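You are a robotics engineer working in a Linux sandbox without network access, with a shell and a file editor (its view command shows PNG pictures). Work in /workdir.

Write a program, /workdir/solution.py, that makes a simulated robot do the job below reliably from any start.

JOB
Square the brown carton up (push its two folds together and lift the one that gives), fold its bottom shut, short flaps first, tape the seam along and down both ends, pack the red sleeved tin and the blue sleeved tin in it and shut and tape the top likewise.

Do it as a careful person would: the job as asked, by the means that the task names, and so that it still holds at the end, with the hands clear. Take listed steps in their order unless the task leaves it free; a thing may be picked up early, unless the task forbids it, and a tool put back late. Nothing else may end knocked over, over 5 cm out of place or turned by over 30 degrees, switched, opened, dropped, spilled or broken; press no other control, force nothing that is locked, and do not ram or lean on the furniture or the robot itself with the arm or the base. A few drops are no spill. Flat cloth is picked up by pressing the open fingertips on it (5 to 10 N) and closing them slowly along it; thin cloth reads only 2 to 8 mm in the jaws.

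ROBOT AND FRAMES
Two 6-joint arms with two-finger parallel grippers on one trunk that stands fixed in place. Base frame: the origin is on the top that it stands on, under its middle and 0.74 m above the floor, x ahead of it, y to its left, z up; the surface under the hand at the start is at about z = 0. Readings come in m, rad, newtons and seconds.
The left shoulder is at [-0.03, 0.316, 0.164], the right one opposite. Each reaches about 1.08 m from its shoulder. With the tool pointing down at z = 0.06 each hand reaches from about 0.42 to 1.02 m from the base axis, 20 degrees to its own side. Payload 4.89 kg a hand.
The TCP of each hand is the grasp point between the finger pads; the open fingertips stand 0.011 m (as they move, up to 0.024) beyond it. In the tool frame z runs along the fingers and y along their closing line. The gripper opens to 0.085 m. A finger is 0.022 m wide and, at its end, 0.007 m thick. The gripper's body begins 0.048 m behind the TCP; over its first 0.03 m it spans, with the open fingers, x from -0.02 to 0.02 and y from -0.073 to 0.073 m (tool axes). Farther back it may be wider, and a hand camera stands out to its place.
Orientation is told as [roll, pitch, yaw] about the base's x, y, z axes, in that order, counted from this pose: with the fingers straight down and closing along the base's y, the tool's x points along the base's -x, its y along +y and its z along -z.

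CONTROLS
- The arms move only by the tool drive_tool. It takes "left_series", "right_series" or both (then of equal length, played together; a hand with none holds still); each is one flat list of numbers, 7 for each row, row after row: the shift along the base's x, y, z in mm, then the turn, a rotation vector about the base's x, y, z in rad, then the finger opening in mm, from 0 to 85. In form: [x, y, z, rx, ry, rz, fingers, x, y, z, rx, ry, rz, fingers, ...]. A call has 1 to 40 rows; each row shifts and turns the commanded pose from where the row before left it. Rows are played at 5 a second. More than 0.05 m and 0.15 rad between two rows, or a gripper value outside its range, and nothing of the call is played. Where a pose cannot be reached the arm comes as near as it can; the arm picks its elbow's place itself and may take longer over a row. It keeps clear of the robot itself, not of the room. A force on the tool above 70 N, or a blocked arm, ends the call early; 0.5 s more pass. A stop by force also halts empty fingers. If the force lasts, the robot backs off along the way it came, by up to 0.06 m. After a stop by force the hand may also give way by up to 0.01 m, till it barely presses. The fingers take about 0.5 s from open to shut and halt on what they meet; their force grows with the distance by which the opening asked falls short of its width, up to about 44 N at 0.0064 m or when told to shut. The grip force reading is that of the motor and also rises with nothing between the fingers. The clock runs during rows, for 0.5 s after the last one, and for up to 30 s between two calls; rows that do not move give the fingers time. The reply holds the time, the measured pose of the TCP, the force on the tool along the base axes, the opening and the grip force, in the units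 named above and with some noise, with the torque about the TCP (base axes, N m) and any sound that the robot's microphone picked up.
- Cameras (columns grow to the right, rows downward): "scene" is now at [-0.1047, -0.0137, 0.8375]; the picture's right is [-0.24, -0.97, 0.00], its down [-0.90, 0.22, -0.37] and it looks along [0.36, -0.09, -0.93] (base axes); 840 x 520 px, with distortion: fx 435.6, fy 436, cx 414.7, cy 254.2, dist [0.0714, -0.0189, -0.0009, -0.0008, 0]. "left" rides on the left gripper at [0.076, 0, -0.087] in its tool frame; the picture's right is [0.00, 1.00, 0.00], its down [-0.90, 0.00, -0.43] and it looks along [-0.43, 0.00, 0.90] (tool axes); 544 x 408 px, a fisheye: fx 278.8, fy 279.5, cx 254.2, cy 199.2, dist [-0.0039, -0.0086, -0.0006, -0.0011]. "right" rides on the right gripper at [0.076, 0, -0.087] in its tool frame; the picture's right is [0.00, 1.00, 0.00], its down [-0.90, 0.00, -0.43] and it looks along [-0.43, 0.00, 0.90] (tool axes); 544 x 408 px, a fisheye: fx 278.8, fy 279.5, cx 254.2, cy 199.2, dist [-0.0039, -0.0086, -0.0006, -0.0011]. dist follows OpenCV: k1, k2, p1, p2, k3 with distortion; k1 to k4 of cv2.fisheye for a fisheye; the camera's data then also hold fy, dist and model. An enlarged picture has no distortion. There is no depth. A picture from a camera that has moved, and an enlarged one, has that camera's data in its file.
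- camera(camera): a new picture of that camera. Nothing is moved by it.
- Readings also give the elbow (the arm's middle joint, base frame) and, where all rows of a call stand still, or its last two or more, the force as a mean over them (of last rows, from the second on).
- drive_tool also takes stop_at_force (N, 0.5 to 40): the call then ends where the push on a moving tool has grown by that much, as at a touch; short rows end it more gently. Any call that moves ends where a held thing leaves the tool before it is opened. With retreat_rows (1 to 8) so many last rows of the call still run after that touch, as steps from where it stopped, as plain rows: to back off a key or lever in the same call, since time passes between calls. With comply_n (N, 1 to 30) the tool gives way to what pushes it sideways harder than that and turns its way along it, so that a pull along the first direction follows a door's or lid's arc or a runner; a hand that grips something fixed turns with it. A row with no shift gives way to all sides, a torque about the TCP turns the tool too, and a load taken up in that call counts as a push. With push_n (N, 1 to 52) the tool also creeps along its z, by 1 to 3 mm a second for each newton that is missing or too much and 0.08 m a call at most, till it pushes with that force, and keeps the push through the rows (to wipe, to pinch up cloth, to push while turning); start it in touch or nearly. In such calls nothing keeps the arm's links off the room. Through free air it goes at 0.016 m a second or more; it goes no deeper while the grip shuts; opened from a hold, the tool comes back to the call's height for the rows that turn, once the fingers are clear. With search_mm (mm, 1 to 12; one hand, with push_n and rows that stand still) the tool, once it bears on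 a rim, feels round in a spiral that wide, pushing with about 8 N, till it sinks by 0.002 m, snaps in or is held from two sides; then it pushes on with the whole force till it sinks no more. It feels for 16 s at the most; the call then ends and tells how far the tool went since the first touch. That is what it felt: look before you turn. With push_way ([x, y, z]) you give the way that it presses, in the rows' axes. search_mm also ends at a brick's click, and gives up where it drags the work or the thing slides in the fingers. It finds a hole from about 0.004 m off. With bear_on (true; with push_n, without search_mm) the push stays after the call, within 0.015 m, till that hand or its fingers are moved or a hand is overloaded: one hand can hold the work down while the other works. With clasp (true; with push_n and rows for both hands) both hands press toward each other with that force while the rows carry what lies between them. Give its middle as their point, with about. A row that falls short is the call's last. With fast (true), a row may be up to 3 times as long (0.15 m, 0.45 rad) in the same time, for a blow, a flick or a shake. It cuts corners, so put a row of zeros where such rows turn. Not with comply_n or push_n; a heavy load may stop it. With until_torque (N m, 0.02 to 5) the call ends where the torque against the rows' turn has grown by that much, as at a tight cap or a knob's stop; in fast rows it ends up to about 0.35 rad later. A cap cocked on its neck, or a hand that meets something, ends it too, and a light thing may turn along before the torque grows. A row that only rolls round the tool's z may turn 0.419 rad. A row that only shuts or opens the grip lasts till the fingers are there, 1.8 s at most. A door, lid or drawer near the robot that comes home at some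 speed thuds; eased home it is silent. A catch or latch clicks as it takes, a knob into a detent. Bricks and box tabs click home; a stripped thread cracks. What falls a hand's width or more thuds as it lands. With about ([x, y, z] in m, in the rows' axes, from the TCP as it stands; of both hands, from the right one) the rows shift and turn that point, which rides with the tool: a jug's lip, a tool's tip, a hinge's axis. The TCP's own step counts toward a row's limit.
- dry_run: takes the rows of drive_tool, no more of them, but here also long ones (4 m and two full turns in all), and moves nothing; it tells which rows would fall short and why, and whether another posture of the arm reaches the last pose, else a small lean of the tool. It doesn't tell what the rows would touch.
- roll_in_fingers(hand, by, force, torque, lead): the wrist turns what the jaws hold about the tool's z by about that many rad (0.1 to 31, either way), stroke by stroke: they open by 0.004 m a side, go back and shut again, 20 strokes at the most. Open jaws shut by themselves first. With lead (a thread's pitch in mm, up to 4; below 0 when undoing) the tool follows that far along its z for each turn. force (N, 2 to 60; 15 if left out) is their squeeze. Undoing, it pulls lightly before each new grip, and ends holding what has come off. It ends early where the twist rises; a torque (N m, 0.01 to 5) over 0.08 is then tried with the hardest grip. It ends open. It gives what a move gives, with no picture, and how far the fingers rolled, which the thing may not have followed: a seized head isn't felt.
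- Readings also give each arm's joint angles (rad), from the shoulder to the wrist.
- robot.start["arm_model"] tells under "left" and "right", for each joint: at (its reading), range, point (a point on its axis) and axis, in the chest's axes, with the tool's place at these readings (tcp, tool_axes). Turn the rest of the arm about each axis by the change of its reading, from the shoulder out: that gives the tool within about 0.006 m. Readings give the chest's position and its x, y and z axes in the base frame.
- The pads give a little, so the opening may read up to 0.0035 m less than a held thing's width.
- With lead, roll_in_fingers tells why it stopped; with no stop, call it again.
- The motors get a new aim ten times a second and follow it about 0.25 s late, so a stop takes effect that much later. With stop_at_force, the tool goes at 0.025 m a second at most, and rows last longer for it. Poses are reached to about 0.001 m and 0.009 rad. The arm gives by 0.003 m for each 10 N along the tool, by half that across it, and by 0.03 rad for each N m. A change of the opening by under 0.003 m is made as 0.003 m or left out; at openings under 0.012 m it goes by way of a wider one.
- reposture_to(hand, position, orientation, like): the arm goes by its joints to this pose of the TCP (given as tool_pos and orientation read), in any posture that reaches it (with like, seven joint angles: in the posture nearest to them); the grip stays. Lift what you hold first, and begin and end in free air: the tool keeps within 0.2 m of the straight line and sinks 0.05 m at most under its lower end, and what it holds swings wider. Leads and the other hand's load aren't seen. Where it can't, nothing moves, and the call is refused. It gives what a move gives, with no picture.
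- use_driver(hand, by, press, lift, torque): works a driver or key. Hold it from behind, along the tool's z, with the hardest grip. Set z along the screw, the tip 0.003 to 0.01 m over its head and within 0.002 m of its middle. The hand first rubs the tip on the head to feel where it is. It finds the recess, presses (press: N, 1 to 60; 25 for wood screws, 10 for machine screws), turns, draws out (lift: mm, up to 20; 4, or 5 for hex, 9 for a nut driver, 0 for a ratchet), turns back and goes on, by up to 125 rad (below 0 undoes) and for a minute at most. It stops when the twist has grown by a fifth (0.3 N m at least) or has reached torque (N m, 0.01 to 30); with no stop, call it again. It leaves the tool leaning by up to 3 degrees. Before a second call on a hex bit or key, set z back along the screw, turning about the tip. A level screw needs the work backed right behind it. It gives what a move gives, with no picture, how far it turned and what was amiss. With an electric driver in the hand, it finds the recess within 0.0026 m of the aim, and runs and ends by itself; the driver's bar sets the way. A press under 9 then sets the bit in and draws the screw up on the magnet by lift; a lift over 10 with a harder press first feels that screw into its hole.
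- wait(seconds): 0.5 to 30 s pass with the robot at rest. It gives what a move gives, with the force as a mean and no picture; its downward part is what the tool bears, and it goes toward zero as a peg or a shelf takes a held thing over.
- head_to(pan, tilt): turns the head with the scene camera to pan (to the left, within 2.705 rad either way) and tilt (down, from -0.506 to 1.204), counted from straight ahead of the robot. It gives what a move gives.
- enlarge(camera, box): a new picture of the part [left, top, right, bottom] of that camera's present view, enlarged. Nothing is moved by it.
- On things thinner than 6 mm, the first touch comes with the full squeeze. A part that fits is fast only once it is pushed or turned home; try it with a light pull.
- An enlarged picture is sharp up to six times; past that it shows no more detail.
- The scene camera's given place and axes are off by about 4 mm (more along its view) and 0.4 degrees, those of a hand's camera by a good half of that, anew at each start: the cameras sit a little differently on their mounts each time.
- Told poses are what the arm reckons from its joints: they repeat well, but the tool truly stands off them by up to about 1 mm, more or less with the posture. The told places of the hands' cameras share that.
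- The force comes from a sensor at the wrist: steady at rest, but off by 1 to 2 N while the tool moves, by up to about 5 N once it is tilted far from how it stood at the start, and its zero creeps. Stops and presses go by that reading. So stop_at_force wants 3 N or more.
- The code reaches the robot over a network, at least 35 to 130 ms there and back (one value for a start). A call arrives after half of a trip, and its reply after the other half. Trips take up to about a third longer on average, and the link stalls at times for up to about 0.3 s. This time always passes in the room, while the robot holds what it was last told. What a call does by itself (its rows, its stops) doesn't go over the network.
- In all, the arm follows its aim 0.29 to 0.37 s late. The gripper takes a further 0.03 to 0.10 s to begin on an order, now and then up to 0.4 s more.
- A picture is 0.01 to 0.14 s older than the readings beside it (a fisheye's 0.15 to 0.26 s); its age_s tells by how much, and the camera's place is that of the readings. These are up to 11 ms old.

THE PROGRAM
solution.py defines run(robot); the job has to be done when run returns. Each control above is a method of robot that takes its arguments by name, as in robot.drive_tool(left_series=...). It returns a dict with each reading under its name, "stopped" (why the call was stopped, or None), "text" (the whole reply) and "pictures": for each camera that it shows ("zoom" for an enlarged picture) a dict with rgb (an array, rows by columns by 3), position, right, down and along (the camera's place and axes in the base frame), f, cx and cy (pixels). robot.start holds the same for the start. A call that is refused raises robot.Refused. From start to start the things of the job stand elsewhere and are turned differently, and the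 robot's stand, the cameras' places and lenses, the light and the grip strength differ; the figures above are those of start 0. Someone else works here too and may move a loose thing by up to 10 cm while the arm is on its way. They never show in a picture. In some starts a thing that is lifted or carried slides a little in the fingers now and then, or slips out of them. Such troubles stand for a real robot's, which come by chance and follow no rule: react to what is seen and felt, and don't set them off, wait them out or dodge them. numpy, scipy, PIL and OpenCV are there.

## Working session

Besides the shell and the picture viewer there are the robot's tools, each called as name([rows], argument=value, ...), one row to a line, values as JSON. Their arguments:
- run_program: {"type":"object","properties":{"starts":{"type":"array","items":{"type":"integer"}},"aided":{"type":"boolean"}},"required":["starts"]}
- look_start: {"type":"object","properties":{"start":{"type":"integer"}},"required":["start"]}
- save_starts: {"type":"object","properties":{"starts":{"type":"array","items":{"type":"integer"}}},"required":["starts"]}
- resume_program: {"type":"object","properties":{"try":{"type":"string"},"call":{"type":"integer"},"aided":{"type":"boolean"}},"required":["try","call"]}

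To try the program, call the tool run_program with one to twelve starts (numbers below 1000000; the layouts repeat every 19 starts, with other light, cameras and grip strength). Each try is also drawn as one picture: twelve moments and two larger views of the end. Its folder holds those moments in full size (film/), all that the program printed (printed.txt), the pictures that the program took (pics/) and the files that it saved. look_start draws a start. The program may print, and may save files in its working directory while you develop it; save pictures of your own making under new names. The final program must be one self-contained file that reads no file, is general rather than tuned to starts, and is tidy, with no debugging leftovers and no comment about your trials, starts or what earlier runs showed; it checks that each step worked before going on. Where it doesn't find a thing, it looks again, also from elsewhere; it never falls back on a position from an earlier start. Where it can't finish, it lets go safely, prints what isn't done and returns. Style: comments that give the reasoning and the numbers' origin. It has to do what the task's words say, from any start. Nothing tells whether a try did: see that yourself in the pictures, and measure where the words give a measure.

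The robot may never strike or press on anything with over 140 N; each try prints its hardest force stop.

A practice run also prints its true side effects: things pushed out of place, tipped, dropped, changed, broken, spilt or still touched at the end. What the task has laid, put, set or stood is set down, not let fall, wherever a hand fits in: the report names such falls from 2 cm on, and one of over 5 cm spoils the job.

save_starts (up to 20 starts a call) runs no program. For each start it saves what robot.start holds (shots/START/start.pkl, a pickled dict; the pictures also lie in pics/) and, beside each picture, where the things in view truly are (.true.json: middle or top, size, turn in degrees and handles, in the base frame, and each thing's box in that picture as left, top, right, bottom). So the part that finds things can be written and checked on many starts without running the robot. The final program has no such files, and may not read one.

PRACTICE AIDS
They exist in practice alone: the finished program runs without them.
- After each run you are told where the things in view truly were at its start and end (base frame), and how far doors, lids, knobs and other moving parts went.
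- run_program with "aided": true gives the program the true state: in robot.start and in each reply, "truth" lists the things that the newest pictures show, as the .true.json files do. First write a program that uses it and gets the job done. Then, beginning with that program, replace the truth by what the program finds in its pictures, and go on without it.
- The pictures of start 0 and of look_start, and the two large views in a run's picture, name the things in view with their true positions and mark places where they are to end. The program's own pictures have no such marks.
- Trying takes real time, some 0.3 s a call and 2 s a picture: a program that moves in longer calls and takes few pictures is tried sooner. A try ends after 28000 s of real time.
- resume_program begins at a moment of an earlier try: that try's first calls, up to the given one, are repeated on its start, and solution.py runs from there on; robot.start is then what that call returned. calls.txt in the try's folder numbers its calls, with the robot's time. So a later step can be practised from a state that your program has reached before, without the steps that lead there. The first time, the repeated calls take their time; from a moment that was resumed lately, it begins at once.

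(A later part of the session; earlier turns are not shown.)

View /workdir/v/a.png

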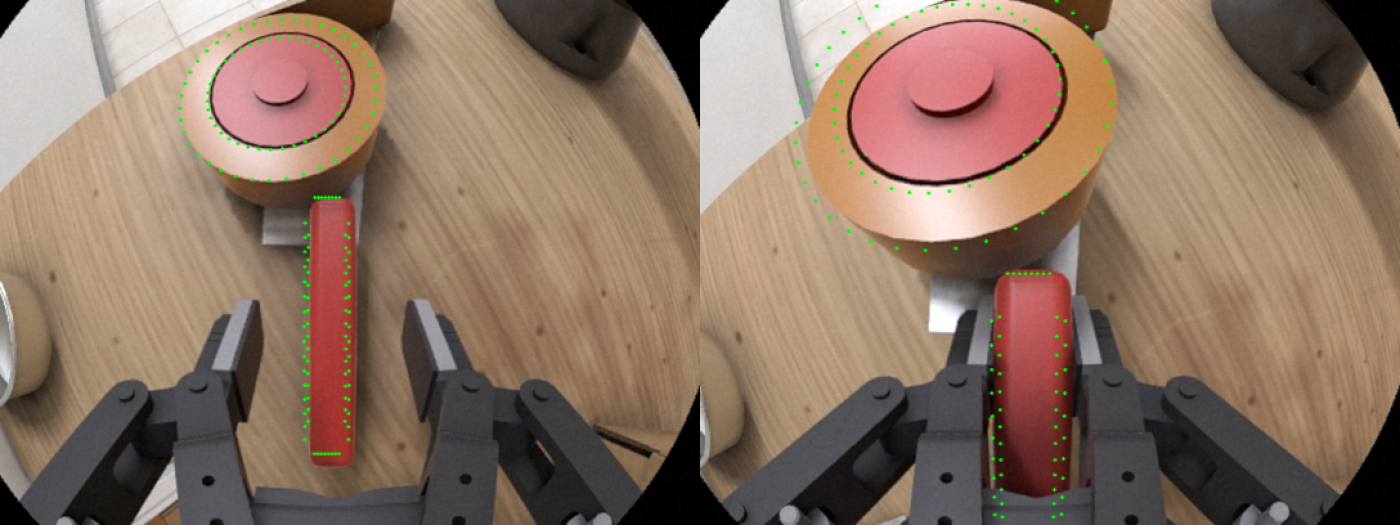

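```bash
cd /workdir; X='zzzz' W=200 dev/l.sh 052_start42 2 2 | sed 's/_drive:[0-9]*//g'; tail -3 runs/052_start42/printed.txt; echo; dev/l.sh 052_start51 3 3 | sed 's/_drive:[0-9]*//g'; python - <<'E'
import pickle,json,glob
for r in sorted(glob.glob('/workdir/runs/052*')+glob.glob('/workdir/runs/048*')):
    g=open(r+'/replies.pkl','rb') if glob.glob(r+'/replies.pkl') else None; m=[0,0]
    while g:
        try: k,n,x=pickle.load(g)
        except EOFError: break
        if 'left_grip_force' in x: m=[max(m[0],x['left_grip_force']),max(m[1],x['right_grip_force'])]
    print(r,m)
    for l in open(r+'/truth.jsonl'):
        l=json.loads(l)
        for t in l['truth'] or ():
            if ('gun' in t['name'] or 'sleeved' in t['name']) and t['centre'][2]>0.04: print('  ',l['call'],l['step'],t['name'],t['centre'],t['yaw'],t['tilt'])
E
```

```text
STEP 2 clear a place real 30
7 begin:547/travel:541 t=27 |l p[412,-4,124] F[0.2,-0.1,-0.1] M[0.02,0.06,0.01] w85.2
8 hand_picture:984/wait:499 t=28 |l p[412,-4,124] F[0.3,0.0,0.1] M[-0.01,0.06,0.01] w85.2 |r p[290,-385,503] F[0.4,0.6,-0.4] M[-0.07,0.02,-0.08] w85.2
9 loose_thing:1040/hand_picture:988 t=28 camera left
10 _pick:1929/pick:1510 t=29 |l p[412,-4,94] F[0.4,0.1,-0.5] M[-0.02,0.05,0.01] w85.2
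11 _pick:1929/pick:1511 t=32 |l p[412,-4,43] F[0.3,0.3,0.1] M[-0.05,0.05,0.01] w85.2
12 pick:1512/grip:496 t=34 |l p[412,-4,44] F[0.6,0.2,0.1] M[-0.02,0.1,0.01] w57.2
13 _pick:1929/pick:1516 t=35 |l p[412,-4,93] F[0.2,0.2,-1.2] M[-0.03,0.03,-0.02] w57.2
14 _pick:1929/wait:499 t=36 |l p[412,-4,93] F[0.2,0.2,-0.9] M[-0.03,0.04,-0.01] w57.2 |r p[290,-385,503] F[0.3,0.2,-0.7] M[-0.05,-0.01,-0.05] w85.2
15 carry:1536/_pick:1929 t=36 camera left
16 put:1525/travel:541 t=41 |l p[101,123,95] F[0.4,0.1,-0.9] M[-0.01,0.06,0.01] w57.2
17 carry:1537/put:1526 t=42 |l p[101,123,64] F[0.5,-0.4,-0.1] M[0.05,0.06,0.02] w57.2
18 carry:1537/put:1527 t=44 |l p[101,123,44] F[0.1,-0.2,-0.6] M[0.02,0.02,0.03] w57.2
19 put:1528/grip:496 t=46 |l p[101,123,44] F[-0.1,-0.1,0.3] M[0.01,-0.01,0.02] w73.2
20 carry:1537/put:1531 t=47 |l p[101,123,124] F[0.3,0.2,-0.8] M[-0.04,0.06,-0.02] w73.2
21 begin:547/travel:541 t=50 |l p[168,-25,121] F[0.2,0.4,0.4] M[-0.06,0.02,0.0] w85.2
22 hand_picture:984/wait:499 t=51 |l p[168,-25,121] F[0.1,0.2,0.3] M[-0.03,0.0,0.0] w85.2 |r p[290,-385,503] F[0.5,0.3,-0.3] M[-0.05,0.04,-0.06] w85.2
23 loose_thing:1040/hand_picture:988 t=51 camera left
24 _pick:1929/pick:1510 t=52 |l p[163,-29,93] F[0.8,-0.2,0.0] M[0.01,0.11,-0.01] w84.8
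25 _pick:1929/pick:1511 t=55 |l p[157,-39,54] F[-0.2,0.6,1.1] M[-0.03,-0.03,0.0] w85.2 STOP stopped in row 9 (left hand): the force on the tool changed by as much as was asked; the c
26  t=55 camera scene
TROUBLE in 2 clear a place : a move was stopped (stopped in row 9 (left hand): the force on the tool changed by as much as was asked; the commanded pose now lies on the row's line, as far along as the tool got) [('park_tins', 1556), ('carry', 1536), ('_pick', 1929), ('pick', 1511), ('drive', 492)]
steps 0@0 1@6 2@6 real 66

STEP 3 slide the carton there real 95
50 _begin:1923/wait:499 t=106 |l p[290,385,502] F[0.9,-1.9,0.5] M[0.19,0.09,0.18] w73.3 |r p[266,-254,83] F[0.6,0.2,0.0] M[-0.03,0.09,0.0] w85.1
51 drag_carton:1566/_begin:1924 t=106 camera right
   begin rooms [23] ([0.281, -0.216, 0.002], -113.0)
52 drag_carton:1568 t=108 |r p[266,-254,24] F[0.4,-0.2,0.2] M[0.02,0.06,0.0] w85.1
53 _press:1908/press:507 t=109 |r p[266,-254,24] F[-1.4,-0.4,8.0] M[-0.06,0.1,0.0] w85.5
54 _press:1908/press:507 t=110 |r p[266,-254,24] F[-2.7,-0.4,10.0] M[-0.08,0.1,-0.02] w85.5
55 drag_carton:1571 t=116 |r p[209,-93,22] F[1.6,-2.7,5.5] M[-0.11,0.11,0.02] w85.8
56 drag_carton:1572 t=117 |r p[209,-92,82] F[0.2,-0.1,-0.1] M[0.02,0.05,-0.03] w85.1
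  find carton (221 -68 -85.8) 0.49 true (222 -69 -86.0)
  carton (221 -68 -85.8) meant (194 -60 -68.0) true (222 -69 -86.0)
61 _begin:1923/wait:499 t=128 |l p[290,385,502] F[1.1,-2.1,0.1] M[0.25,0.08,0.22] w73.3 |r p[225,-109,83] F[0.1,0.2,0.0] M[-0.02,0.03,-0.01] w85.1
62 drag_carton:1566/_begin:1924 t=128 camera right
   begin rooms [45] ([0.222, -0.069, 0.002], -86.0)
63 drag_carton:1568 t=130 |r p[224,-107,24] F[-0.2,0.5,0.6] M[-0.05,-0.03,0.01] w85.1
64 _press:1908/press:507 t=131 |r p[225,-107,23] F[-0.5,-0.2,7.3] M[-0.13,-0.08,0.0] w85.5
65 _press:1908/press:507 t=133 |r p[225,-107,23] F[0.7,-1.6,8.7] M[-0.1,-0.08,0.01] w85.5
66 drag_carton:1571 t=135 |r p[209,-94,22] F[2.1,-1.9,5.2] M[0.01,-0.08,-0.09] w85.8
67 drag_carton:1572 t=137 |r p[207,-94,82] F[0.4,0.2,-0.5] M[-0.04,0.07,-0.03] w85.1
  find carton (213 -65 -81.5) 0.49 true (213 -66 -81.0)
  carton (213 -65 -81.5) meant (194 -60 -68.0) true (213 -66 -81.0)
72 _begin:1923/wait:499 t=148 |l p[290,385,502] F[1.0,-2.0,0.2] M[0.23,0.08,0.2] w73.3 |r p[219,-104,82] F[0.4,0.1,-0.3] M[-0.02,0.07,-0.02] w85.1
73 drag_carton:1566/_begin:1924 t=148 camera right
   begin rooms [45] ([0.213, -0.066, 0.002], -81.0)
74 drag_carton:1568 t=150 |r p[219,-104,24] F[0.1,0.4,0.2] M[-0.06,0.03,-0.01] w85.1
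75 _press:1908/press:507 t=151 |r p[219,-104,24] F[-0.7,-0.4,5.9] M[-0.11,0.03,0.0] w85.5
76 _press:1908/press:507 t=153 |r p[219,-104,24] F[-1.4,-0.9,9.1] M[-0.13,0.03,0.0] w85.5
77 drag_carton:1571 t=155 |r p[208,-95,23] F[2.4,-1.5,5.3] M[-0.1,0.13,-0.01] w85.8
78 drag_carton:1572 t=157 |r p[207,-95,82] F[0.2,0.4,-0.2] M[-0.07,0.06,-0.04] w85.1
  find carton (208 -66 -80.2) 0.49 true (212 -66 -81.0)
  carton (208 -66 -80.2) meant (194 -60 -68.0) true (212 -66 -81.0)
83 _begin:1923/wait:499 t=168 |l p[290,385,502] F[1.2,-2.1,0.0] M[0.25,0.1,0.22] w73.3 |r p[215,-105,82] F[0.6,0.1,-0.3] M[-0.02,0.1,-0.01] w85.1
84 drag_carton:1566/_begin:1924 t=168 camera right
   begin rooms [45] ([0.212, -0.066, 0.002], -81.0)
85 drag_carton:1568 t=169 |r p[215,-105,24] F[-0.4,0.0,1.2] M[-0.06,0.09,-0.01] w85.1
86 _press:1908/press:507 t=171 |r p[215,-105,24] F[-1.3,-0.8,8.8] M[-0.16,0.12,0.02] w85.5
87 drag_carton:1571 t=173 |r p[209,-94,23] F[1.4,-0.9,5.3] M[-0.13,0.24,-0.02] w85.5
88 drag_carton:1572 t=175 |r p[208,-95,82] F[0.1,0.2,-0.5] M[-0.04,0.04,-0.02] w85.1
  find carton (208 -66 -80.1) 0.49 true (212 -66 -80.0)
  carton (208 -66 -80.1) meant (194 -60 -68.0) true (212 -66 -80.0)
/workdir/runs/048_start16 [31.3, 25.2]
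   228 pack the blue tin blue sleeved tin [0.292, -0.038, 0.054] 133.0 15
/workdir/runs/052_start38 [27.1, 20.4]
   26 clear a place blue sleeved tin [0.263, -0.042, 0.07] -54.0 0
   40 clear a place red sleeved tin [0.139, 0.017, 0.07] -73.0 0
/workdir/runs/052_start42 [41.9, 0.2]
   15 clear a place blue sleeved tin [0.411, -0.004, 0.071] -77.0 0
/workdir/runs/052_start48 [28.4, 28.1]
   15 clear a place red sleeved tin [0.183, 0.248, 0.071] 105.0 0
   97 fetch the gun red tape gun [0.299, -0.319, 0.068] -12.0 7
   154 tape the bottom red tape gun [0.361, -0.378, 0.073] -120.0 9
/workdir/runs/052_start51 [39.0, 2.8]
   15 clear a place blue sleeved tin [0.427, 0.066, 0.07] 66.0 0
   42 clear a place red sleeved tin [0.276, 0.031, 0.071] -173.0 0
```

```bash
cd /workdir; ls runs/052_start51/pics | grep png | tail -6; python - <<'E'
import sys; sys.path.insert(0,'dev')
from see import *
P='runs/052_start51/pics/'
fs=sorted(glob.glob(P+'*zoom.png'))[-1],sorted(glob.glob(P+'*scene.png'))[-1]
sheet([cv2.imread(f)[...,::-1] for f in fs],2,800)
for l in open('runs/052_start42/truth.jsonl'):
    l=json.loads(l); print(l['call'],[(t['centre'],t['yaw']) for t in l['truth'] if t['name']=='red sleeved tin'])
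E
```

```text
100_zoom.png
101_scene.png
104_right.png
111_zoom.png
112_scene.png
113_scene.png
5 [([0.155, -0.039, 0.021], 139.0)]
6 [([0.155, -0.039, 0.021], 139.0)]
9 [([0.155, -0.039, 0.021], 139.0)]
15 [([0.155, -0.039, 0.021], 139.0)]
23 [([0.155, -0.039, 0.021], 139.0)]
26 [([0.249, -0.035, 0.021], 136.0)]
```

View /workdir/v/a.png

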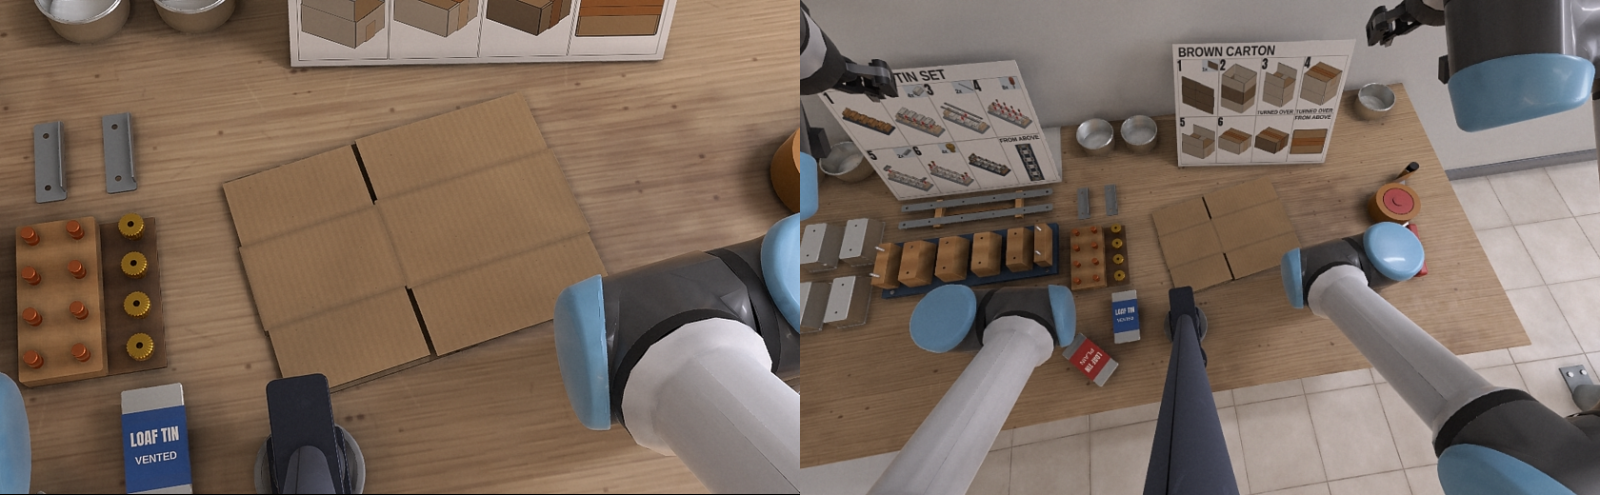

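```bash
cd /workdir; cat > /tmp/m1.py <<'E'
import sys; sys.path.insert(0,'dev')
from see import *
for k in range(19):
    T={t['name']:t for f in glob.glob('shots/%d/pics/*scene.true.json'%k) for t in (lambda d: d if isinstance(d,list) else d.get('things',d))(json.load(open(f)))}
    t=T.get('brown carton')
    if t is None: print(k,'-'); continue
    F=S.on_table(*t['centre'][:2],t['yaw']); P=S.apply(F,np.array([[x,y,0] for x in np.linspace(-.104,.254,80) for y in np.linspace(-.125,.125,60)]))[:,:2]
    o=[]
    for c in([0,0],[.06,-.42],[.06,.42]):
        d=P-c; o.append('%.0f/%.0f'%(np.hypot(*d.T).min()*1000,np.abs(d).max(1).min()*1000))
    print(k,mm(F),o)
P='runs/052_start51/pics/'
sheet([cv2.imread(f)[...,::-1] for f in (P+'104_right.png',P+'000_right.png',P+'000_left.png','runs/052_start51/film/'+sorted(__import__('os').listdir('runs/052_start51/film'))[-3])],2,700)
E
python /tmp/m1.py
```

```text
0 (188 -232 -116.0) ['147/109', '2/2', '507/504']
1 (305 100 -83.0) ['190/170', '295/253', '256/219']
2 -
3 (202 -74 -111.0) ['90/71', '120/93', '358/352']
4 (212 -233 -58.0) ['206/150', '103/75', '538/499']
5 (309 -267 -92.0) ['246/187', '119/115', '593/579']
6 -
7 (333 -222 -128.0) ['274/195', '70/51', '539/483']
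8 (235 -269 -87.0) ['201/168', '58/55', '593/579']
9 (322 -69 -99.0) ['204/179', '155/117', '398/367']
10 (331 18 -94.0) ['204/191', '232/189', '328/290']
11 (248 -287 -74.0) ['243/195', '92/75', '627/573']
12 (245 -103 -81.0) ['107/105', '111/94', '442/401']
13 (281 -216 -113.0) ['218/167', '20/16', '513/491']
14 (166 -209 -86.0) ['119/109', '1/1', '531/517']
15 (206 -139 -101.0) ['104/89', '50/43', '435/433']
16 (250 -112 -103.0) ['144/120', '89/74', '413/403']
17 (158 -90 -81.0) ['20/18', '61/60', '415/388']
18 (204 -159 -62.0) ['132/98', '125/93', '475/428']
```

View /workdir/v/a.png

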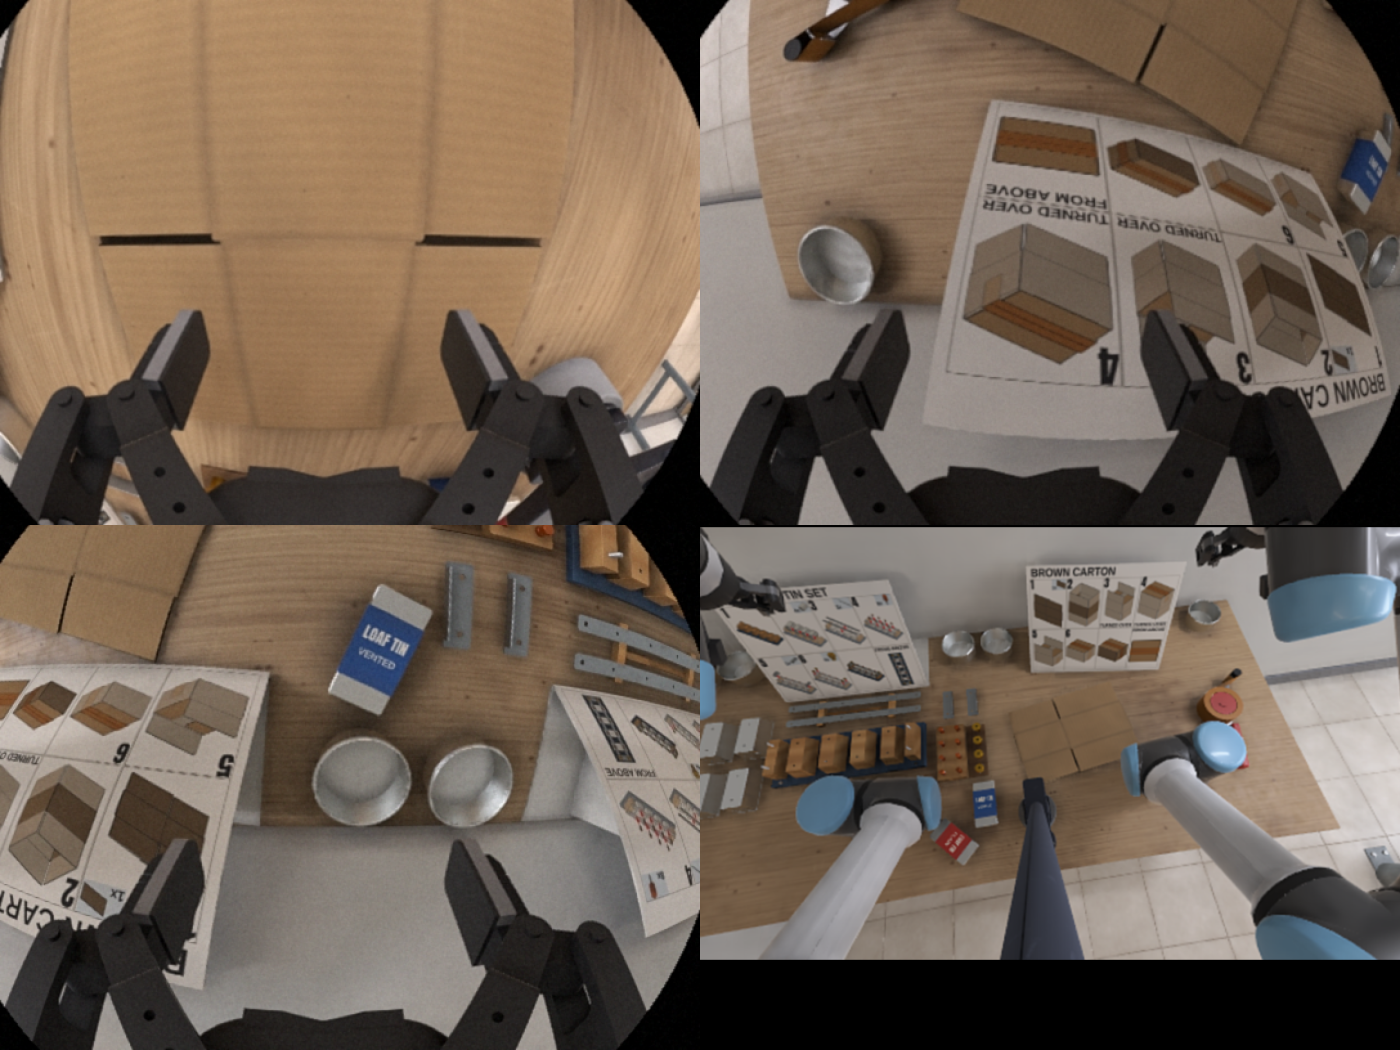

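```bash
cd /workdir; cat > /tmp/x1.py <<'E'
def gun_truth(tag,arm):
    r=SPY.camera(camera=arm.side,debug=True); t=SPY.new.get('red tape gun')
    log('   GUN',tag,t and (t['centre'],t['yaw'],t['tilt'],t['handles']),'M',arm.torque,'grip',SPY.last[arm.side+'_grip_force'])
def _fetch(s):
    c=s.cell; arm=s.right; place=s.places['gun']
    for lean,at,step in ((22,-0.054,0.003),(22,-0.054,0.015),(12,-0.046,0.003),(12,-0.046,0.015)):
        try: m=c.choose(arm,[Move(reaching(place,gun_grip(lean,cam,at))) for cam in(1,-1)],0.05,work='gun')
        except Trouble: log('no room',lean); continue
        above,tool,lifted=m.poses
        c.begin(m); gun_truth('before',arm)
        c.drive({arm:[tool]},0.01,guard=12); c.grip(arm,SHUT); gun_truth('gripped %d %.3f'%(lean,step),arm)
        c.drive({arm:[raised(tool,0.04)]},step); gun_truth('lifted',arm)
        c.wait(3); gun_truth('3s',arm); c.wait(10); gun_truth('13s',arm)
        c.drive({arm:[tool]},0.004); gun_truth('down',arm); c.grip(arm,0.05); c.drive({arm:[above]},0.02)
        gun_truth('after',arm); t=SPY.new.get('red tape gun')
        if t: place=on_table(*t['centre'][:2],t['yaw'])
Job.fetch_gun=_fetch
E
python dev/build.py dev 052_start48 7 last=8 /tmp/x1.py
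```

```text
resume 052_start48 call 88
```

resume_program(try="052_start48", call=88, aided=true)

```text
start 48: the program ran to its end; ended at 255 s after 32 calls; force stops 0; side effects: none; picture: runs/053_start48/film.png
truly, at the start (base frame, m): brown carton middle [0.331, 0.018, 0.002], turned -94.0 degrees; red sleeved tin middle [0.183, 0.247, 0.021], turned 105.0 degrees; brown carton inside top [0.286, 0.021, 0.079], turned -94.0 degrees; blue sleeved tin middle [0.397, 0.302, 0.021], turned -60.0 degrees; leaflet middle [0.584, -0.051, 0.133], turned -88.0 degrees; round pie tin middle [0.62, 0.43, 0.023], turned -90.0 degrees; leaflet middle [0.597, 0.75, 0.133], turned -90.0 degrees; end handle middle [0.425, 0.482, 0.009], turned -90.0 degrees; brown carton back top flap middle [0.41, -0.137, 0.011], turned to 0.0 degrees (shut 90.0, open 0.0); brown carton front top flap middle [0.419, 0.012, 0.002], turned to 0.0 degrees (shut 90.0, open 0.0); brown carton left top flap middle [0.417, 0.038, 0.008], turned to 0.0 degrees (shut 90.0, open 0.0); end handle middle [0.425, 0.407, 0.009], turned -90.0 degrees; tack pin middle [0.324, 0.495, 0.025], turned -90.0 degrees; tack pin middle [0.324, 0.45, 0.025], turned -90.0 degrees; round pie tin middle [0.615, 0.305, 0.023], turned -90.0 degrees; flat strap middle [0.466, 0.75, 0.015], turned -90.0 degrees
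truly, at the end (base frame, m): brown carton middle [0.236, 0.05, 0.127], turned -135.0 degrees; red sleeved tin middle [0.114, 0.187, 0.021], turned 2.0 degrees; brown carton inside top [0.291, -0.004, 0.171], turned -135.0 degrees; blue sleeved tin middle [0.397, 0.302, 0.021], turned -60.0 degrees; red tape gun middle [0.293, -0.318, 0.029], turned -12.0 degrees; brown carton right wall middle [0.217, -0.078, 0.127], turned to 88.0 degrees (shut 90.0, open 0.0); brown carton right top flap middle [0.217, -0.078, 0.042], turned to -0.0 degrees (shut 90.0, open 0.0); brown carton right bottom flap middle [0.217, -0.078, 0.211], turned to -0.0 degrees (shut 90.0, open 0.0); brown carton back wall middle [0.341, -0.062, 0.127], turned to 92.0 degrees (shut 90.0, open 0.0); brown carton back top flap middle [0.341, -0.062, 0.038], turned to 0.1 degrees (shut 90.0, open 0.0); brown carton back bottom flap middle [0.341, -0.062, 0.215], turned to 0.0 degrees (shut 90.0, open 0.0); round pie tin middle [0.62, -0.4, 0.023], turned -90.0 degrees; brown carton front top flap middle [0.237, 0.05, 0.038], turned to 0.7 degrees (shut 90.0, open 0.0); brown carton front bottom flap middle [0.236, 0.05, 0.215], turned to 0.1 degrees (shut 90.0, open 0.0); brown carton left wall middle [0.361, 0.066, 0.127], turned to 88.0 degrees (shut 90.0, open 0.0); brown carton left top flap middle [0.361, 0.066, 0.042], turned to 0.0 degrees (shut 90.0, open 0.0)
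truly, parts that move: brown carton back top flap turns from 90 (shut) to 0 (open) degrees: 0 at the start, 0 to 0.1 on the way, 0.1 at the end; brown carton front top flap turns from 90 (shut) to 0 (open) degrees: 0 at the start, 0 to 1.6 on the way, 0.7 at the end; brown carton left top flap turns from 90 (shut) to 0 (open) degrees: 0 at the start, 0 to 0 on the way, 0 at the end; brown carton left bottom flap turns from 90 (shut) to 0 (open) degrees: 0 at the start, 0 to 0 on the way, 0 at the end; brown carton front bottom flap turns from 90 (shut) to 0 (open) degrees: 0 at the start, 0 to 0.1 on the way, 0.1 at the end; brown carton left wall turns from 90 (shut) to 0 (open) degrees: 2 at the start, 2 to 135 on the way, 88 at the end; brown carton back bottom flap turns from 90 (shut) to 0 (open) degrees: 0 at the start, 0 to 0 on the way, 0 at the end; brown carton back wall turns from 90 (shut) to 0 (open) degrees: 178 at the start, 45 to 178 on the way, 92 at the end
done
steps 7@88 real 51
```

```bash
cd /workdir; grep -E "GUN|no room" runs/053_start48/log.txt | cut -c1-170; cat runs/053_start48/printed.txt | tail -3
```

```text
   GUN before ([0.293, -0.316, 0.029], -11.0, 0, [[0.198, -0.316, 0.029]]) M [-0.06  0.05  0.04] grip 0.1
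   GUN gripped 22 0.003 ([0.293, -0.317, 0.029], -11.0, 0, [[0.198, -0.315, 0.029]]) M [ 0.03  0.08 -0.01] grip 27.9
   GUN lifted ([0.296, -0.318, 0.057], -12.0, 10, [[0.202, -0.315, 0.073]]) M [-0.2  -0.01  0.01] grip 27.8
   GUN 3s ([0.296, -0.318, 0.057], -12.0, 10, [[0.202, -0.315, 0.073]]) M [-0.15 -0.01  0.  ] grip 27.5
   GUN 13s ([0.296, -0.318, 0.057], -12.0, 10, [[0.202, -0.315, 0.073]]) M [-0.22 -0.04  0.01] grip 28.0
   GUN down ([0.294, -0.317, 0.029], -12.0, 0, [[0.199, -0.314, 0.03]]) M [-0.11 -0.19  0.  ] grip 28.2
   GUN after ([0.294, -0.317, 0.029], -12.0, 0, [[0.199, -0.314, 0.029]]) M [-0.05  0.03  0.03] grip 0.1
   GUN before ([0.294, -0.317, 0.029], -12.0, 0, [[0.199, -0.314, 0.029]]) M [-0.04  0.07  0.03] grip 0.1
   GUN gripped 22 0.015 ([0.293, -0.318, 0.029], -12.0, 0, [[0.198, -0.315, 0.029]]) M [ 0.03  0.01 -0.01] grip 27.7
   GUN lifted ([0.295, -0.318, 0.055], -12.0, 11, [[0.202, -0.316, 0.072]]) M [-0.1   0.1   0.02] grip 27.6
   GUN 3s ([0.295, -0.318, 0.055], -12.0, 11, [[0.201, -0.316, 0.072]]) M [-0.08  0.14  0.  ] grip 27.9
   GUN 13s ([0.295, -0.318, 0.055], -12.0, 11, [[0.201, -0.316, 0.072]]) M [-0.11  0.17  0.04] grip 27.4
   GUN down ([0.294, -0.318, 0.029], -12.0, 0, [[0.199, -0.315, 0.029]]) M [-0.01 -0.08 -0.03] grip 27.7
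   GUN after ([0.293, -0.318, 0.029], -12.0, 0, [[0.198, -0.315, 0.029]]) M [-0.04  0.04  0.03] grip 0.1
no room 12
no room 12
done
steps 7@88 real 51
```

```bash
cd /workdir; cat dev/kall.sh; cat dev/kmock.py; cp src/e_job.py /tmp/e_job_052.py; sed -i 's/for lean in (-25, -18, -33)\]/for lean in (-44,)]/' src/e_job.py; time dev/kall.sh 2>&1 | cut -c1-200
```

```text
#!/bin/bash
cd /workdir; L=${@:-0 1 3 4 5 6 7 8 9 10 11 12 13 14 15 16 17 18}
echo $L | tr ' ' '\n' | OMP_NUM_THREADS=1 xargs -P2 -n1 python dev/kmock.py 2>&1 | sort -n | sed 's/np.float64//g' | cut -c1-${W:-400}
# kinematic mock of the whole job on true layouts: kmock.py K [K..]
import sys,time,pickle,io,contextlib,traceback
sys.path.insert(0,'/workdir/dev')
import lay, xlib
src=''.join(open('/workdir/src/'+f).read() for f in('a_geo.py','b_arm.py','c_things.py','e_job.py'))
S=type(sys)('S'); exec(compile(src,'SRC','exec'),S.__dict__); import numpy as np
open('/tmp/SRC.py','w').write(src)
def true_map(k):
    dy,dx,th,B=lay.layout(k)
    P=np.stack(list(np.meshgrid(*[S.MAP_LOW[i]+S.MAP_STEP*np.arange(S.MAP_SHAPE[i]) for i in(0,1)],indexing='ij'))+[np.zeros(S.MAP_SHAPE)+0.003],-1)
    d=np.min([xlib.sdf(P,*b) for n,b in B.items()]+[P[...,1]-(dy-0.8),P[...,0]+0.12-dx],0)
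    return np.maximum(d,0),{n:[B[n]] for n in('leaf','leaf2','wall')},th
class Rob:
    def __init__(s,k):
        s.d=pickle.load(open(f'/workdir/shots/{k}/start.pkl','rb')); s.t=0; s.n=0; s.low=[]
        s.q={h:xlib.qof(s.d,h) for h in('left','right')}; s.M={h:xlib.fk(h,s.q[h]) for h in s.q}; s.w={h:0.085 for h in s.q}; s.start=s.reply(); s.held={}
    def reply(s):
        r=dict(s.d,text='',stopped=None,heard='snap')
        for h in s.q: r[h+'_tool_pos']=list(s.M[h][:3,3]); r[h+'_orientation']=xlib.rpy(s.M[h]); r[h+'_joint angles']=xlib.q7(s.q[h]); r[h+'_grip_width']=s.w[h]
        return r
    def drive_tool(s,left_series=None,right_series=None,**kw):
        ser={h:np.reshape(v,(-1,7)) for h,v in(('left',left_series),('right',right_series)) if v is not None}; s.n+=1; s.t+=0.6; worst=(9,)
        for i in range(len(list(ser.values())[0])):
            s.t+=max(0.2,max(np.linalg.norm(v[i,:3]) for v in ser.values())/25*('stop_at_force' in kw))
            for h,v in ser.items():
                assert np.linalg.norm(v[i,:3])<=50 and np.linalg.norm(v[i,3:6])<=0.15 and 0<=v[i,6]<=85,v[i]
                s.M[h]=xlib.T(s.M[h][:3,3]+v[i,:3]/1000,xlib.Rot.from_rotvec(v[i,3:6]).as_matrix()@s.M[h][:3,:3]); s.w[h]=max(v[i,6]/1000,s.held.get(h,0))
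                if v[i,6]>0: s.held.pop(h,0)
                q=xlib.ik(h,s.M[h]); c=xlib.clear(h,q,s.q['left' if h=='right' else 'right'],s.w[h])
                if np.abs(q-s.q[h]).max()>0.7: c=(-0.4,'jump%d'%np.abs(q-s.q[h]).argmax())
                s.q[h]=q; worst=min(worst,c+(h,))
        if worst[0]<0: s.low.append((s.step,[f.name for f in traceback.extract_stack() if f.filename=='SRC'][-3:-1],worst))
        return s.reply()
    def wait(s,seconds): s.t+=seconds; return s.reply()
def go(k):
    rob=Rob(k); places,bench,clutter=pickle.load(open('/workdir/dev/surv/%d.pkl'%k,'rb')); tall={'bench':bench}
    class Eyes:
        def __init__(s,cell): s.cell=cell
        def rise(s):
            c=s.cell; c.blocks.update(tall); c.clutter=clutter
            c.drive({a:[S.raised(a.aim,0.42-a.aim[2,3])] for a in c.arms}); c.fold_back(*c.arms)
        def survey(s):
            s.rise()
            return places
        def loose_thing(s,name,places,arm): rob.held[arm.side]=0.022 if name=='gun' else 0.057; rob.keep=True; return places[name]
        def calibrate(s,p): return p
        def flat_carton(s,p): return p
        def box(s,b): return b
    rooms={}
    if not hasattr(S.Cell,'begin0'): S.Cell.begin0=S.Cell.begin
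    def begin(c,*m,**k): rooms[rob.step]=min(rooms.get(rob.step,1),*[x.room for x in m]); S.Cell.begin0(c,*m,**k)
    S.Cell.begin=begin
    S.Eyes=Eyes; S.Cell.press=lambda *a: None
    if not hasattr(S.Cell,'grip0'): S.Cell.grip0=S.Cell.grip
    def grip(c,arm,op):
        if op==0 and traceback.extract_stack()[-2].name=='pick': rob.held[arm.side]=0.022 if arm.opening<0.06 else 0.057
        S.Cell.grip0(c,arm,op)
    S.Cell.grip=grip
    job=S.Job(rob); t0=time.time(); out=''
    try:
        for what,step in job.steps():
            rob.step=what; step()
            if what=='plan': out+=' W%s S%s'%(np.round(S.table_place(job.taping_site),2).tolist(),np.round(S.table_place(job.squaring_site[0]),2).tolist()+[job.squaring_site[1]])
            if what=='clear a place': out+=' tins%s'%[np.round(S.table_place(job.places[n]),2).tolist() for n in S.TINS]
            if what=='plan': out+=' T%s%+d %.0fs'%(np.round(S.table_place(job.turning_site[0]),2).tolist(),job.turning_site[1],time.time()-t0)
            if what=='plan': out+=' gun%s b%.0f'%(np.round(S.table_place(job.gun_spot),2).tolist(),np.degrees(np.arcsin(job.taping_grip[0,2])))
        res='OK'
    except Exception as e:
        res='FAIL %s: %r %s'%(what,e,[(f.name,f.lineno) for f in traceback.extract_tb(e.__traceback__) if f.filename=='SRC'])
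    import draw,cv2; im=draw.draw(S,job,[(f,h,c) for f,h,c in((getattr(job,'taping_site',None),[0.104,0.079,0],(0,160,0)),) if f is not None]); cv2.putText(im,str(k),(5,25),0,0.8,(0,0,0),2); cv2.imwrite('/tmp/km%d.png'%k,im); go.job=job
    print(k,res,'sim %.0f s %d calls cpu %.0f'%(rob.t,rob.n,time.time()-t0),out.replace(', ',','),{k[:12]:round(v*1000) for k,v in rooms.items() if v<0.008} or '',rob.low[:2] or '',flush=True)
if __name__=='__main__':
    for k in sys.argv[1:]: go(int(k))
0 OK sim 750 s 270 calls cpu 19  W[0.32,-0.02,55.0] S[0.28,-0.14,-83.0,0] T[0.33,-0.04,25.0]+1 14s gun[0.18,-0.2,135.0] b44 tins[[-0.04,0.21,-135.0],[0.07,0.12,135.0]]  
1 OK sim 690 s 240 calls cpu 7  W[0.29,-0.0,45.0] S[0.3,0.14,-100.0,0.08] T[0.29,-0.0,45.0]+1 2s gun[0.38,-0.38,-120.0] b44 tins[[0.11,0.21,90.0],[0.44,0.3,144.47]]  
3 OK sim 710 s 250 calls cpu 12  W[0.29,-0.0,45.0] S[0.29,-0.04,-76.0,0] T[0.29,-0.0,45.0]+1 7s gun[0.24,-0.24,165.0] b44 tins[[0.16,0.13,45.0],[0.44,0.13,135.0]]  
4 OK sim 759 s 268 calls cpu 11  W[0.32,-0.06,35.0] S[0.26,-0.18,-76.0,0] T[0.28,-0.08,25.0]+1 5s gun[0.24,-0.32,180.0] b44 tins[[0.09,0.11,0.0],[0.51,0.02,90.0]]  
5 OK sim 749 s 268 calls cpu 35  W[0.29,-0.1,55.0] S[0.29,-0.18,-90.0,0] T[0.28,-0.08,25.0]+1 29s gun[0.36,-0.46,-120.0] b44 tins[[0.1,0.12,45.0],[0.48,0.02,90.0]] {'tape the bot': 6, 'tape the top': 
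6 OK sim 759 s 268 calls cpu 25  W[0.29,-0.14,55.0] S[0.28,-0.22,-83.0,0] T[0.26,-0.16,5.0]+1 20s gun[0.32,-0.48,-135.0] b44 tins[[0.07,0.13,90.0],[0.47,-0.04,90.0]] {'square the c': 2, 'stand it bot'
7 OK sim 753 s 268 calls cpu 15  W[0.32,-0.06,35.0] S[0.33,-0.22,-100.0,-0.04] T[0.28,-0.08,25.0]+1 10s gun[0.24,-0.32,180.0] b44 tins[[0.1,-0.12,90.0],[0.51,0.0,90.0]]  
8 OK sim 750 s 268 calls cpu 13  W[0.32,-0.06,35.0] S[0.25,-0.16,-68.0,0] T[0.28,-0.08,25.0]+1 8s gun[0.24,-0.32,180.0] b44 tins[[0.09,0.11,180.0],[0.51,0.0,90.0]]  
9 OK sim 690 s 240 calls cpu 13  W[0.29,-0.0,45.0] S[0.3,-0.02,-83.0,0] T[0.29,-0.0,45.0]+1 8s gun[0.18,-0.22,150.0] b44 tins[[0.17,0.15,41.13],[0.4,0.18,135.0]]  
10 OK sim 702 s 241 calls cpu 9  W[0.29,-0.0,45.0] S[0.3,0.08,-83.0,0.08] T[0.29,-0.0,45.0]+1 4s gun[0.38,-0.38,-120.0] b44 tins[[0.11,0.18,-90.0],[0.4,0.3,30.0]]  
11 OK sim 770 s 268 calls cpu 15  W[0.32,-0.06,35.0] S[0.29,-0.18,-76.0,0] T[0.28,-0.08,25.0]+1 9s gun[0.32,-0.34,-150.0] b44 tins[[0.09,0.11,0.0],[0.52,-0.02,45.0]]  
12 OK sim 713 s 250 calls cpu 12  W[0.29,-0.0,45.0] S[0.28,-0.08,-76.0,0] T[0.29,-0.0,45.0]+1 7s gun[0.24,-0.24,165.0] b44 tins[[0.14,0.12,0.0],[0.49,0.09,135.0]]  
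13 OK sim 762 s 270 calls cpu 31  W[0.32,-0.02,55.0] S[0.19,-0.06,-68.0,0.08] T[0.26,0.0,25.0]+1 25s gun[0.18,-0.2,150.0] b44 tins[[-0.02,0.22,45.0],[0.04,0.13,45.0]] {'turn the box': 4} [('long flaps
14 OK sim 757 s 270 calls cpu 24  W[0.32,-0.02,55.0] S[0.22,-0.06,-76.0,0.08] T[0.26,0.0,25.0]+1 18s gun[0.18,-0.2,150.0] b44 tins[[0.48,0.12,90.0],[0.04,0.13,-90.0]] {'turn the box': 4} 
15 OK sim 717 s 250 calls cpu 11  W[0.29,-0.0,45.0] S[0.26,-0.08,-76.0,0] T[0.29,-0.0,45.0]+1 6s gun[0.24,-0.24,165.0] b44 tins[[0.12,0.11,0.0],[0.5,0.13,45.0]]  
16 OK sim 704 s 250 calls cpu 11  W[0.29,-0.0,45.0] S[0.29,-0.04,-83.0,0] T[0.29,-0.0,45.0]+1 6s gun[0.24,-0.24,165.0] b44 tins[[0.16,0.13,45.0],[0.42,0.16,135.0]]  
17 OK sim 711 s 252 calls cpu 11  W[0.29,-0.0,45.0] S[0.25,-0.06,-68.0,0] T[0.29,-0.0,45.0]+1 6s gun[0.24,-0.24,165.0] b44 tins[[0.1,0.16,90.0],[0.48,0.11,135.0]]  
18 OK sim 775 s 271 calls cpu 12  W[0.29,-0.0,45.0] S[0.22,-0.12,-76.0,-0.04] T[0.31,-0.04,25.0]+1 7s gun[0.18,-0.2,150.0] b44 tins[[0.09,0.13,-45.0],[0.52,-0.01,135.0]]  
real	2m30.165s
user	4m36.952s
sys	0m11.833s
```

```bash
cd /workdir
cat > /tmp/x2.py <<'E'
def wall():
    r=SPY.enlarge(camera='scene',box=[300,120,520,300],debug=True); T={t['name']:t for t in r['truth']}
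    return [(k[13:],t.get('now')) for k,t in T.items() if k.endswith('wall')],T.get('brown carton',{}).get('centre')
def _square(s):
    c,left,right,flat=s.cell,s.left,s.right,s.places['carton']
    fixed,giving=s.plan.squaring(flat,0)
    with s.plan.supposing(without=['carton']): pair=c.choose_pair([fixed],0.05,[giving],0.05,'carton')
    c.begin(*pair)
    R=lambda a,gap,h: giving_fold_hand(flat,a,gap,h-0.0092)
    c.drive({left:[fixed_fold_hand(flat,0.012)],right:[R(2,0.012,0.004)]},0.008,guard=15,settle=True)
    free={a:a.force for a in c.arms}; err={}
    for a,p in((left,fixed_fold_hand(flat,0.012,0)),(right,R(2,0.012,0))):
        c.drive({a:[p]},0.002,settle=True); c.press(a,-Z,5,0.0003,free[a]); err[a]=a.tool[2,3]-p[2,3]; log('   TOUCH',a.side,err[a]*1000,a.force-free[a])
    u=flat[:3,0]
    for hl,hr in((4,9),(4,7),(4,5),(2,9),(6,9),(4,11),(2,7),(6,7)):
        L=lambda gap: fixed_fold_hand(flat,gap,hl/1000+err[left]); h=hr/1000+err[right]
        c.drive({left:[L(0.012)],right:[R(2,0.012,h)]},0.004,settle=True); free=right.force
        c.drive({left:[L(-0.002)],right:[R(2,-0.002,h)]},0.002,settle=True); f0=right.force-free
        try: c.press(right,-u,12,0.0003,free)
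        except Trouble: log('   EXP',hl,hr,'nothing'); continue
        off=pose((right.aim-R(2,-0.002,h))[:3,3]); o=[]
        for a in(6,10,15):
            c.drive({right:[off@R(a,-0.002,h)]},0.003,settle=True); f=right.force-free; o.append((round(f@u,1),round(f[2],1)))
        log('   EXP',hl,hr,'f0 %.1f extra %.1f'%(f0@u,-off[:3,3]@u*1000),np.array(o).tolist(),wall())
        c.drive({right:[off@R(2,-0.002,h)]},0.003)
        c.drive({left:[L(0.012)],right:[R(2,0.012,h)]},0.004); log('      after',wall())
Job.square=_square
E
python dev/build.py dev 052_start38 4 last=5 /tmp/x2.py
```

```text
resume 052_start38 call 56
```

resume_program(try="052_start38", call=56, aided=true)

```text
start 38: the program ran to its end; ended at 295 s after 89 calls; force stops 0; side effects: order carton back is still touched; order carton left is still touched; picture: runs/054_start38/film.png
truly, at the start (base frame, m): brown carton middle [0.188, -0.232, 0.002], turned -116.0 degrees; red sleeved tin middle [0.139, 0.017, 0.021], turned -73.0 degrees; brown carton inside top [0.148, -0.212, 0.079], turned -116.0 degrees; blue sleeved tin middle [0.326, 0.025, 0.021], turned -56.0 degrees; leaflet middle [0.551, -0.326, 0.133], turned -90.0 degrees; round pie tin middle [0.565, 0.055, 0.023], turned -90.0 degrees; round pie tin middle [0.57, -0.65, 0.023], turned -90.0 degrees; end handle middle [0.375, 0.157, 0.009], turned -90.0 degrees; round pie tin middle [0.57, 0.18, 0.023], turned -90.0 degrees; red tape gun middle [0.21, -0.597, 0.029], turned -13.0 degrees; thumb nut middle [0.274, 0.145, 0.018], turned -90.0 degrees; brown carton back top flap middle [0.202, -0.405, 0.011], turned to 0.0 degrees (shut 90.0, open 0.0); brown carton left top flap middle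 [0.276, -0.247, 0.008], turned to 0.0 degrees (shut 90.0, open 0.0); end handle middle [0.375, 0.232, 0.009], turned -90.0 degrees; thumb nut middle [0.231, 0.145, 0.018], turned -90.0 degrees; tack pin middle [0.274, 0.2, 0.025], turned -90.0 degrees
truly, at the end (base frame, m): brown carton middle [0.28, -0.125, 0.002], turned -85.0 degrees; red sleeved tin middle [-0.04, 0.218, 0.021], turned 135.0 degrees; brown carton inside top [0.236, -0.129, 0.079], turned -85.0 degrees; blue sleeved tin middle [0.056, 0.12, 0.021], turned 45.0 degrees; brown carton left wall middle [0.278, -0.1, 0.009], turned to 2.0 degrees (shut 90.0, open 0.0); brown carton right wall middle [0.296, -0.299, 0.004], turned to 2.0 degrees (shut 90.0, open 0.0); brown carton back wall middle [0.294, -0.274, 0.011], turned to 178.0 degrees (shut 90.0, open 0.0); brown carton left top flap middle [0.363, -0.092, 0.009], turned to 0.0 degrees (shut 90.0, open 0.0); brown carton left bottom flap middle [0.193, -0.108, 0.009], turned to 0.0 degrees (shut 90.0, open 0.0); brown carton right bottom flap middle [0.212, -0.307, 0.004], turned to -0.0 degrees (shut 90.0, open 0.0); brown carton right top flap middle [0.381, -0.291, 0.004], turned to -0.0 degrees (shut 90.0, open 0.0); brown carton front top flap middle [0.369, -0.117, 0.002], turned to 0.1 degrees (shut 90.0, open 0.0); brown carton front bottom flap middle [0.192, -0.133, 0.002], turned to 0.0 degrees (shut 90.0, open 0.0); brown carton back bottom flap middle [0.206, -0.282, 0.011], turned to 0.0 degrees (shut 90.0, open 0.0); brown carton back top flap middle [0.382, -0.266, 0.011], turned to 0.0 degrees (shut 90.0, open 0.0); thumb nut middle [0.274, 0.145, 0.018], turned -90.0 degrees
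truly, parts that move: brown carton back top flap turns from 90 (shut) to 0 (open) degrees: 0 at the start, 0 to 0 on the way, 0 at the end; brown carton left top flap turns from 90 (shut) to 0 (open) degrees: 0 at the start, 0 to 0 on the way, 0 at the end; brown carton left wall turns from 90 (shut) to 0 (open) degrees: 2 at the start, 2 to 2 on the way, 2 at the end; brown carton left bottom flap turns from 90 (shut) to 0 (open) degrees: 0 at the start, 0 to 0 on the way, 0 at the end; brown carton front bottom flap turns from 90 (shut) to 0 (open) degrees: 0 at the start, 0 to 0.1 on the way, 0 at the end; brown carton front top flap turns from 90 (shut) to 0 (open) degrees: 0 at the start, 0 to 0.1 on the way, 0.1 at the end; brown carton back wall turns from 90 (shut) to 0 (open) degrees: 178 at the start, 178 to 178 on the way, 178 at the end; brown carton back bottom flap turns from 90 (shut) to 0 (open) degrees: 0 at the start, 0 to 0 on the way, 0 at the end
done
steps 4@56 real 127
```

```bash
cd /workdir; grep -E "TOUCH|EXP|after" runs/054_start38/log.txt | sed 's/np.float64//g' | cut -c1-220
```

```text
   TOUCH left 3.4367632645737647 [-0.9  1.5  5.6]
   TOUCH right 5.044679725537616 [0.8 0.5 5.4]
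   EXP 4 9 nothing
   EXP 4 7 nothing
   EXP 4 5 nothing
   EXP 2 9 nothing
   EXP 6 9 nothing
   EXP 4 11 nothing
   EXP 2 7 f0 8.0 extra 1.2 [[10.6, -0.4], [13.1, 0.1], [15.8, 0.4]] ([('left wall', 2.0), ('back wall', 178.0)], [0.281, -0.138, 0.012])
      after ([('left wall', 2.0), ('back wall', 178.0)], [0.282, -0.139, 0.002])
   EXP 6 7 nothing
```

```bash
cd /workdir; python - <<'E'
s=open('/tmp/x2.py').read()
s=s.replace("err[a]=a.tool[2,3]-p[2,3];","err[a]=a.tool[2,3]-p[2,3]-0.022*sin(10 if a is left else 15);")
s=s.replace("R(2,0.012,0.004)","R(2,0.012,0.008)").replace("[fixed_fold_hand(flat,0.012)]","[fixed_fold_hand(flat,0.012,0.006)]").replace("fixed_fold_hand(flat,0.012,0))","fixed_fold_hand(flat,0.012,0.003))").replace("R(2,0.012,0))","R(2,0.012,0.005))")
s=s.replace("-0.022*sin(10 if a is left else 15);","+(0.003-0.022*sin(10) if a is left else 0.005-0.022*sin(15));")
s=s.replace("((4,9),(4,7),(4,5),(2,9),(6,9),(4,11),(2,7),(6,7))","((4.3,9.2),(4.3,7.2),(4.3,11.2),(5.5,9.2),(5.5,8),(4.3,8.2),(4.3,10.2))").replace("c.press(right,-u,12","c.press(right,-u,16")
open('/tmp/x2.py','w').write(s)
E
python dev/build.py dev 052_start38 4 last=5 /tmp/x2.py
```

```text
resume 052_start38 call 56
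```

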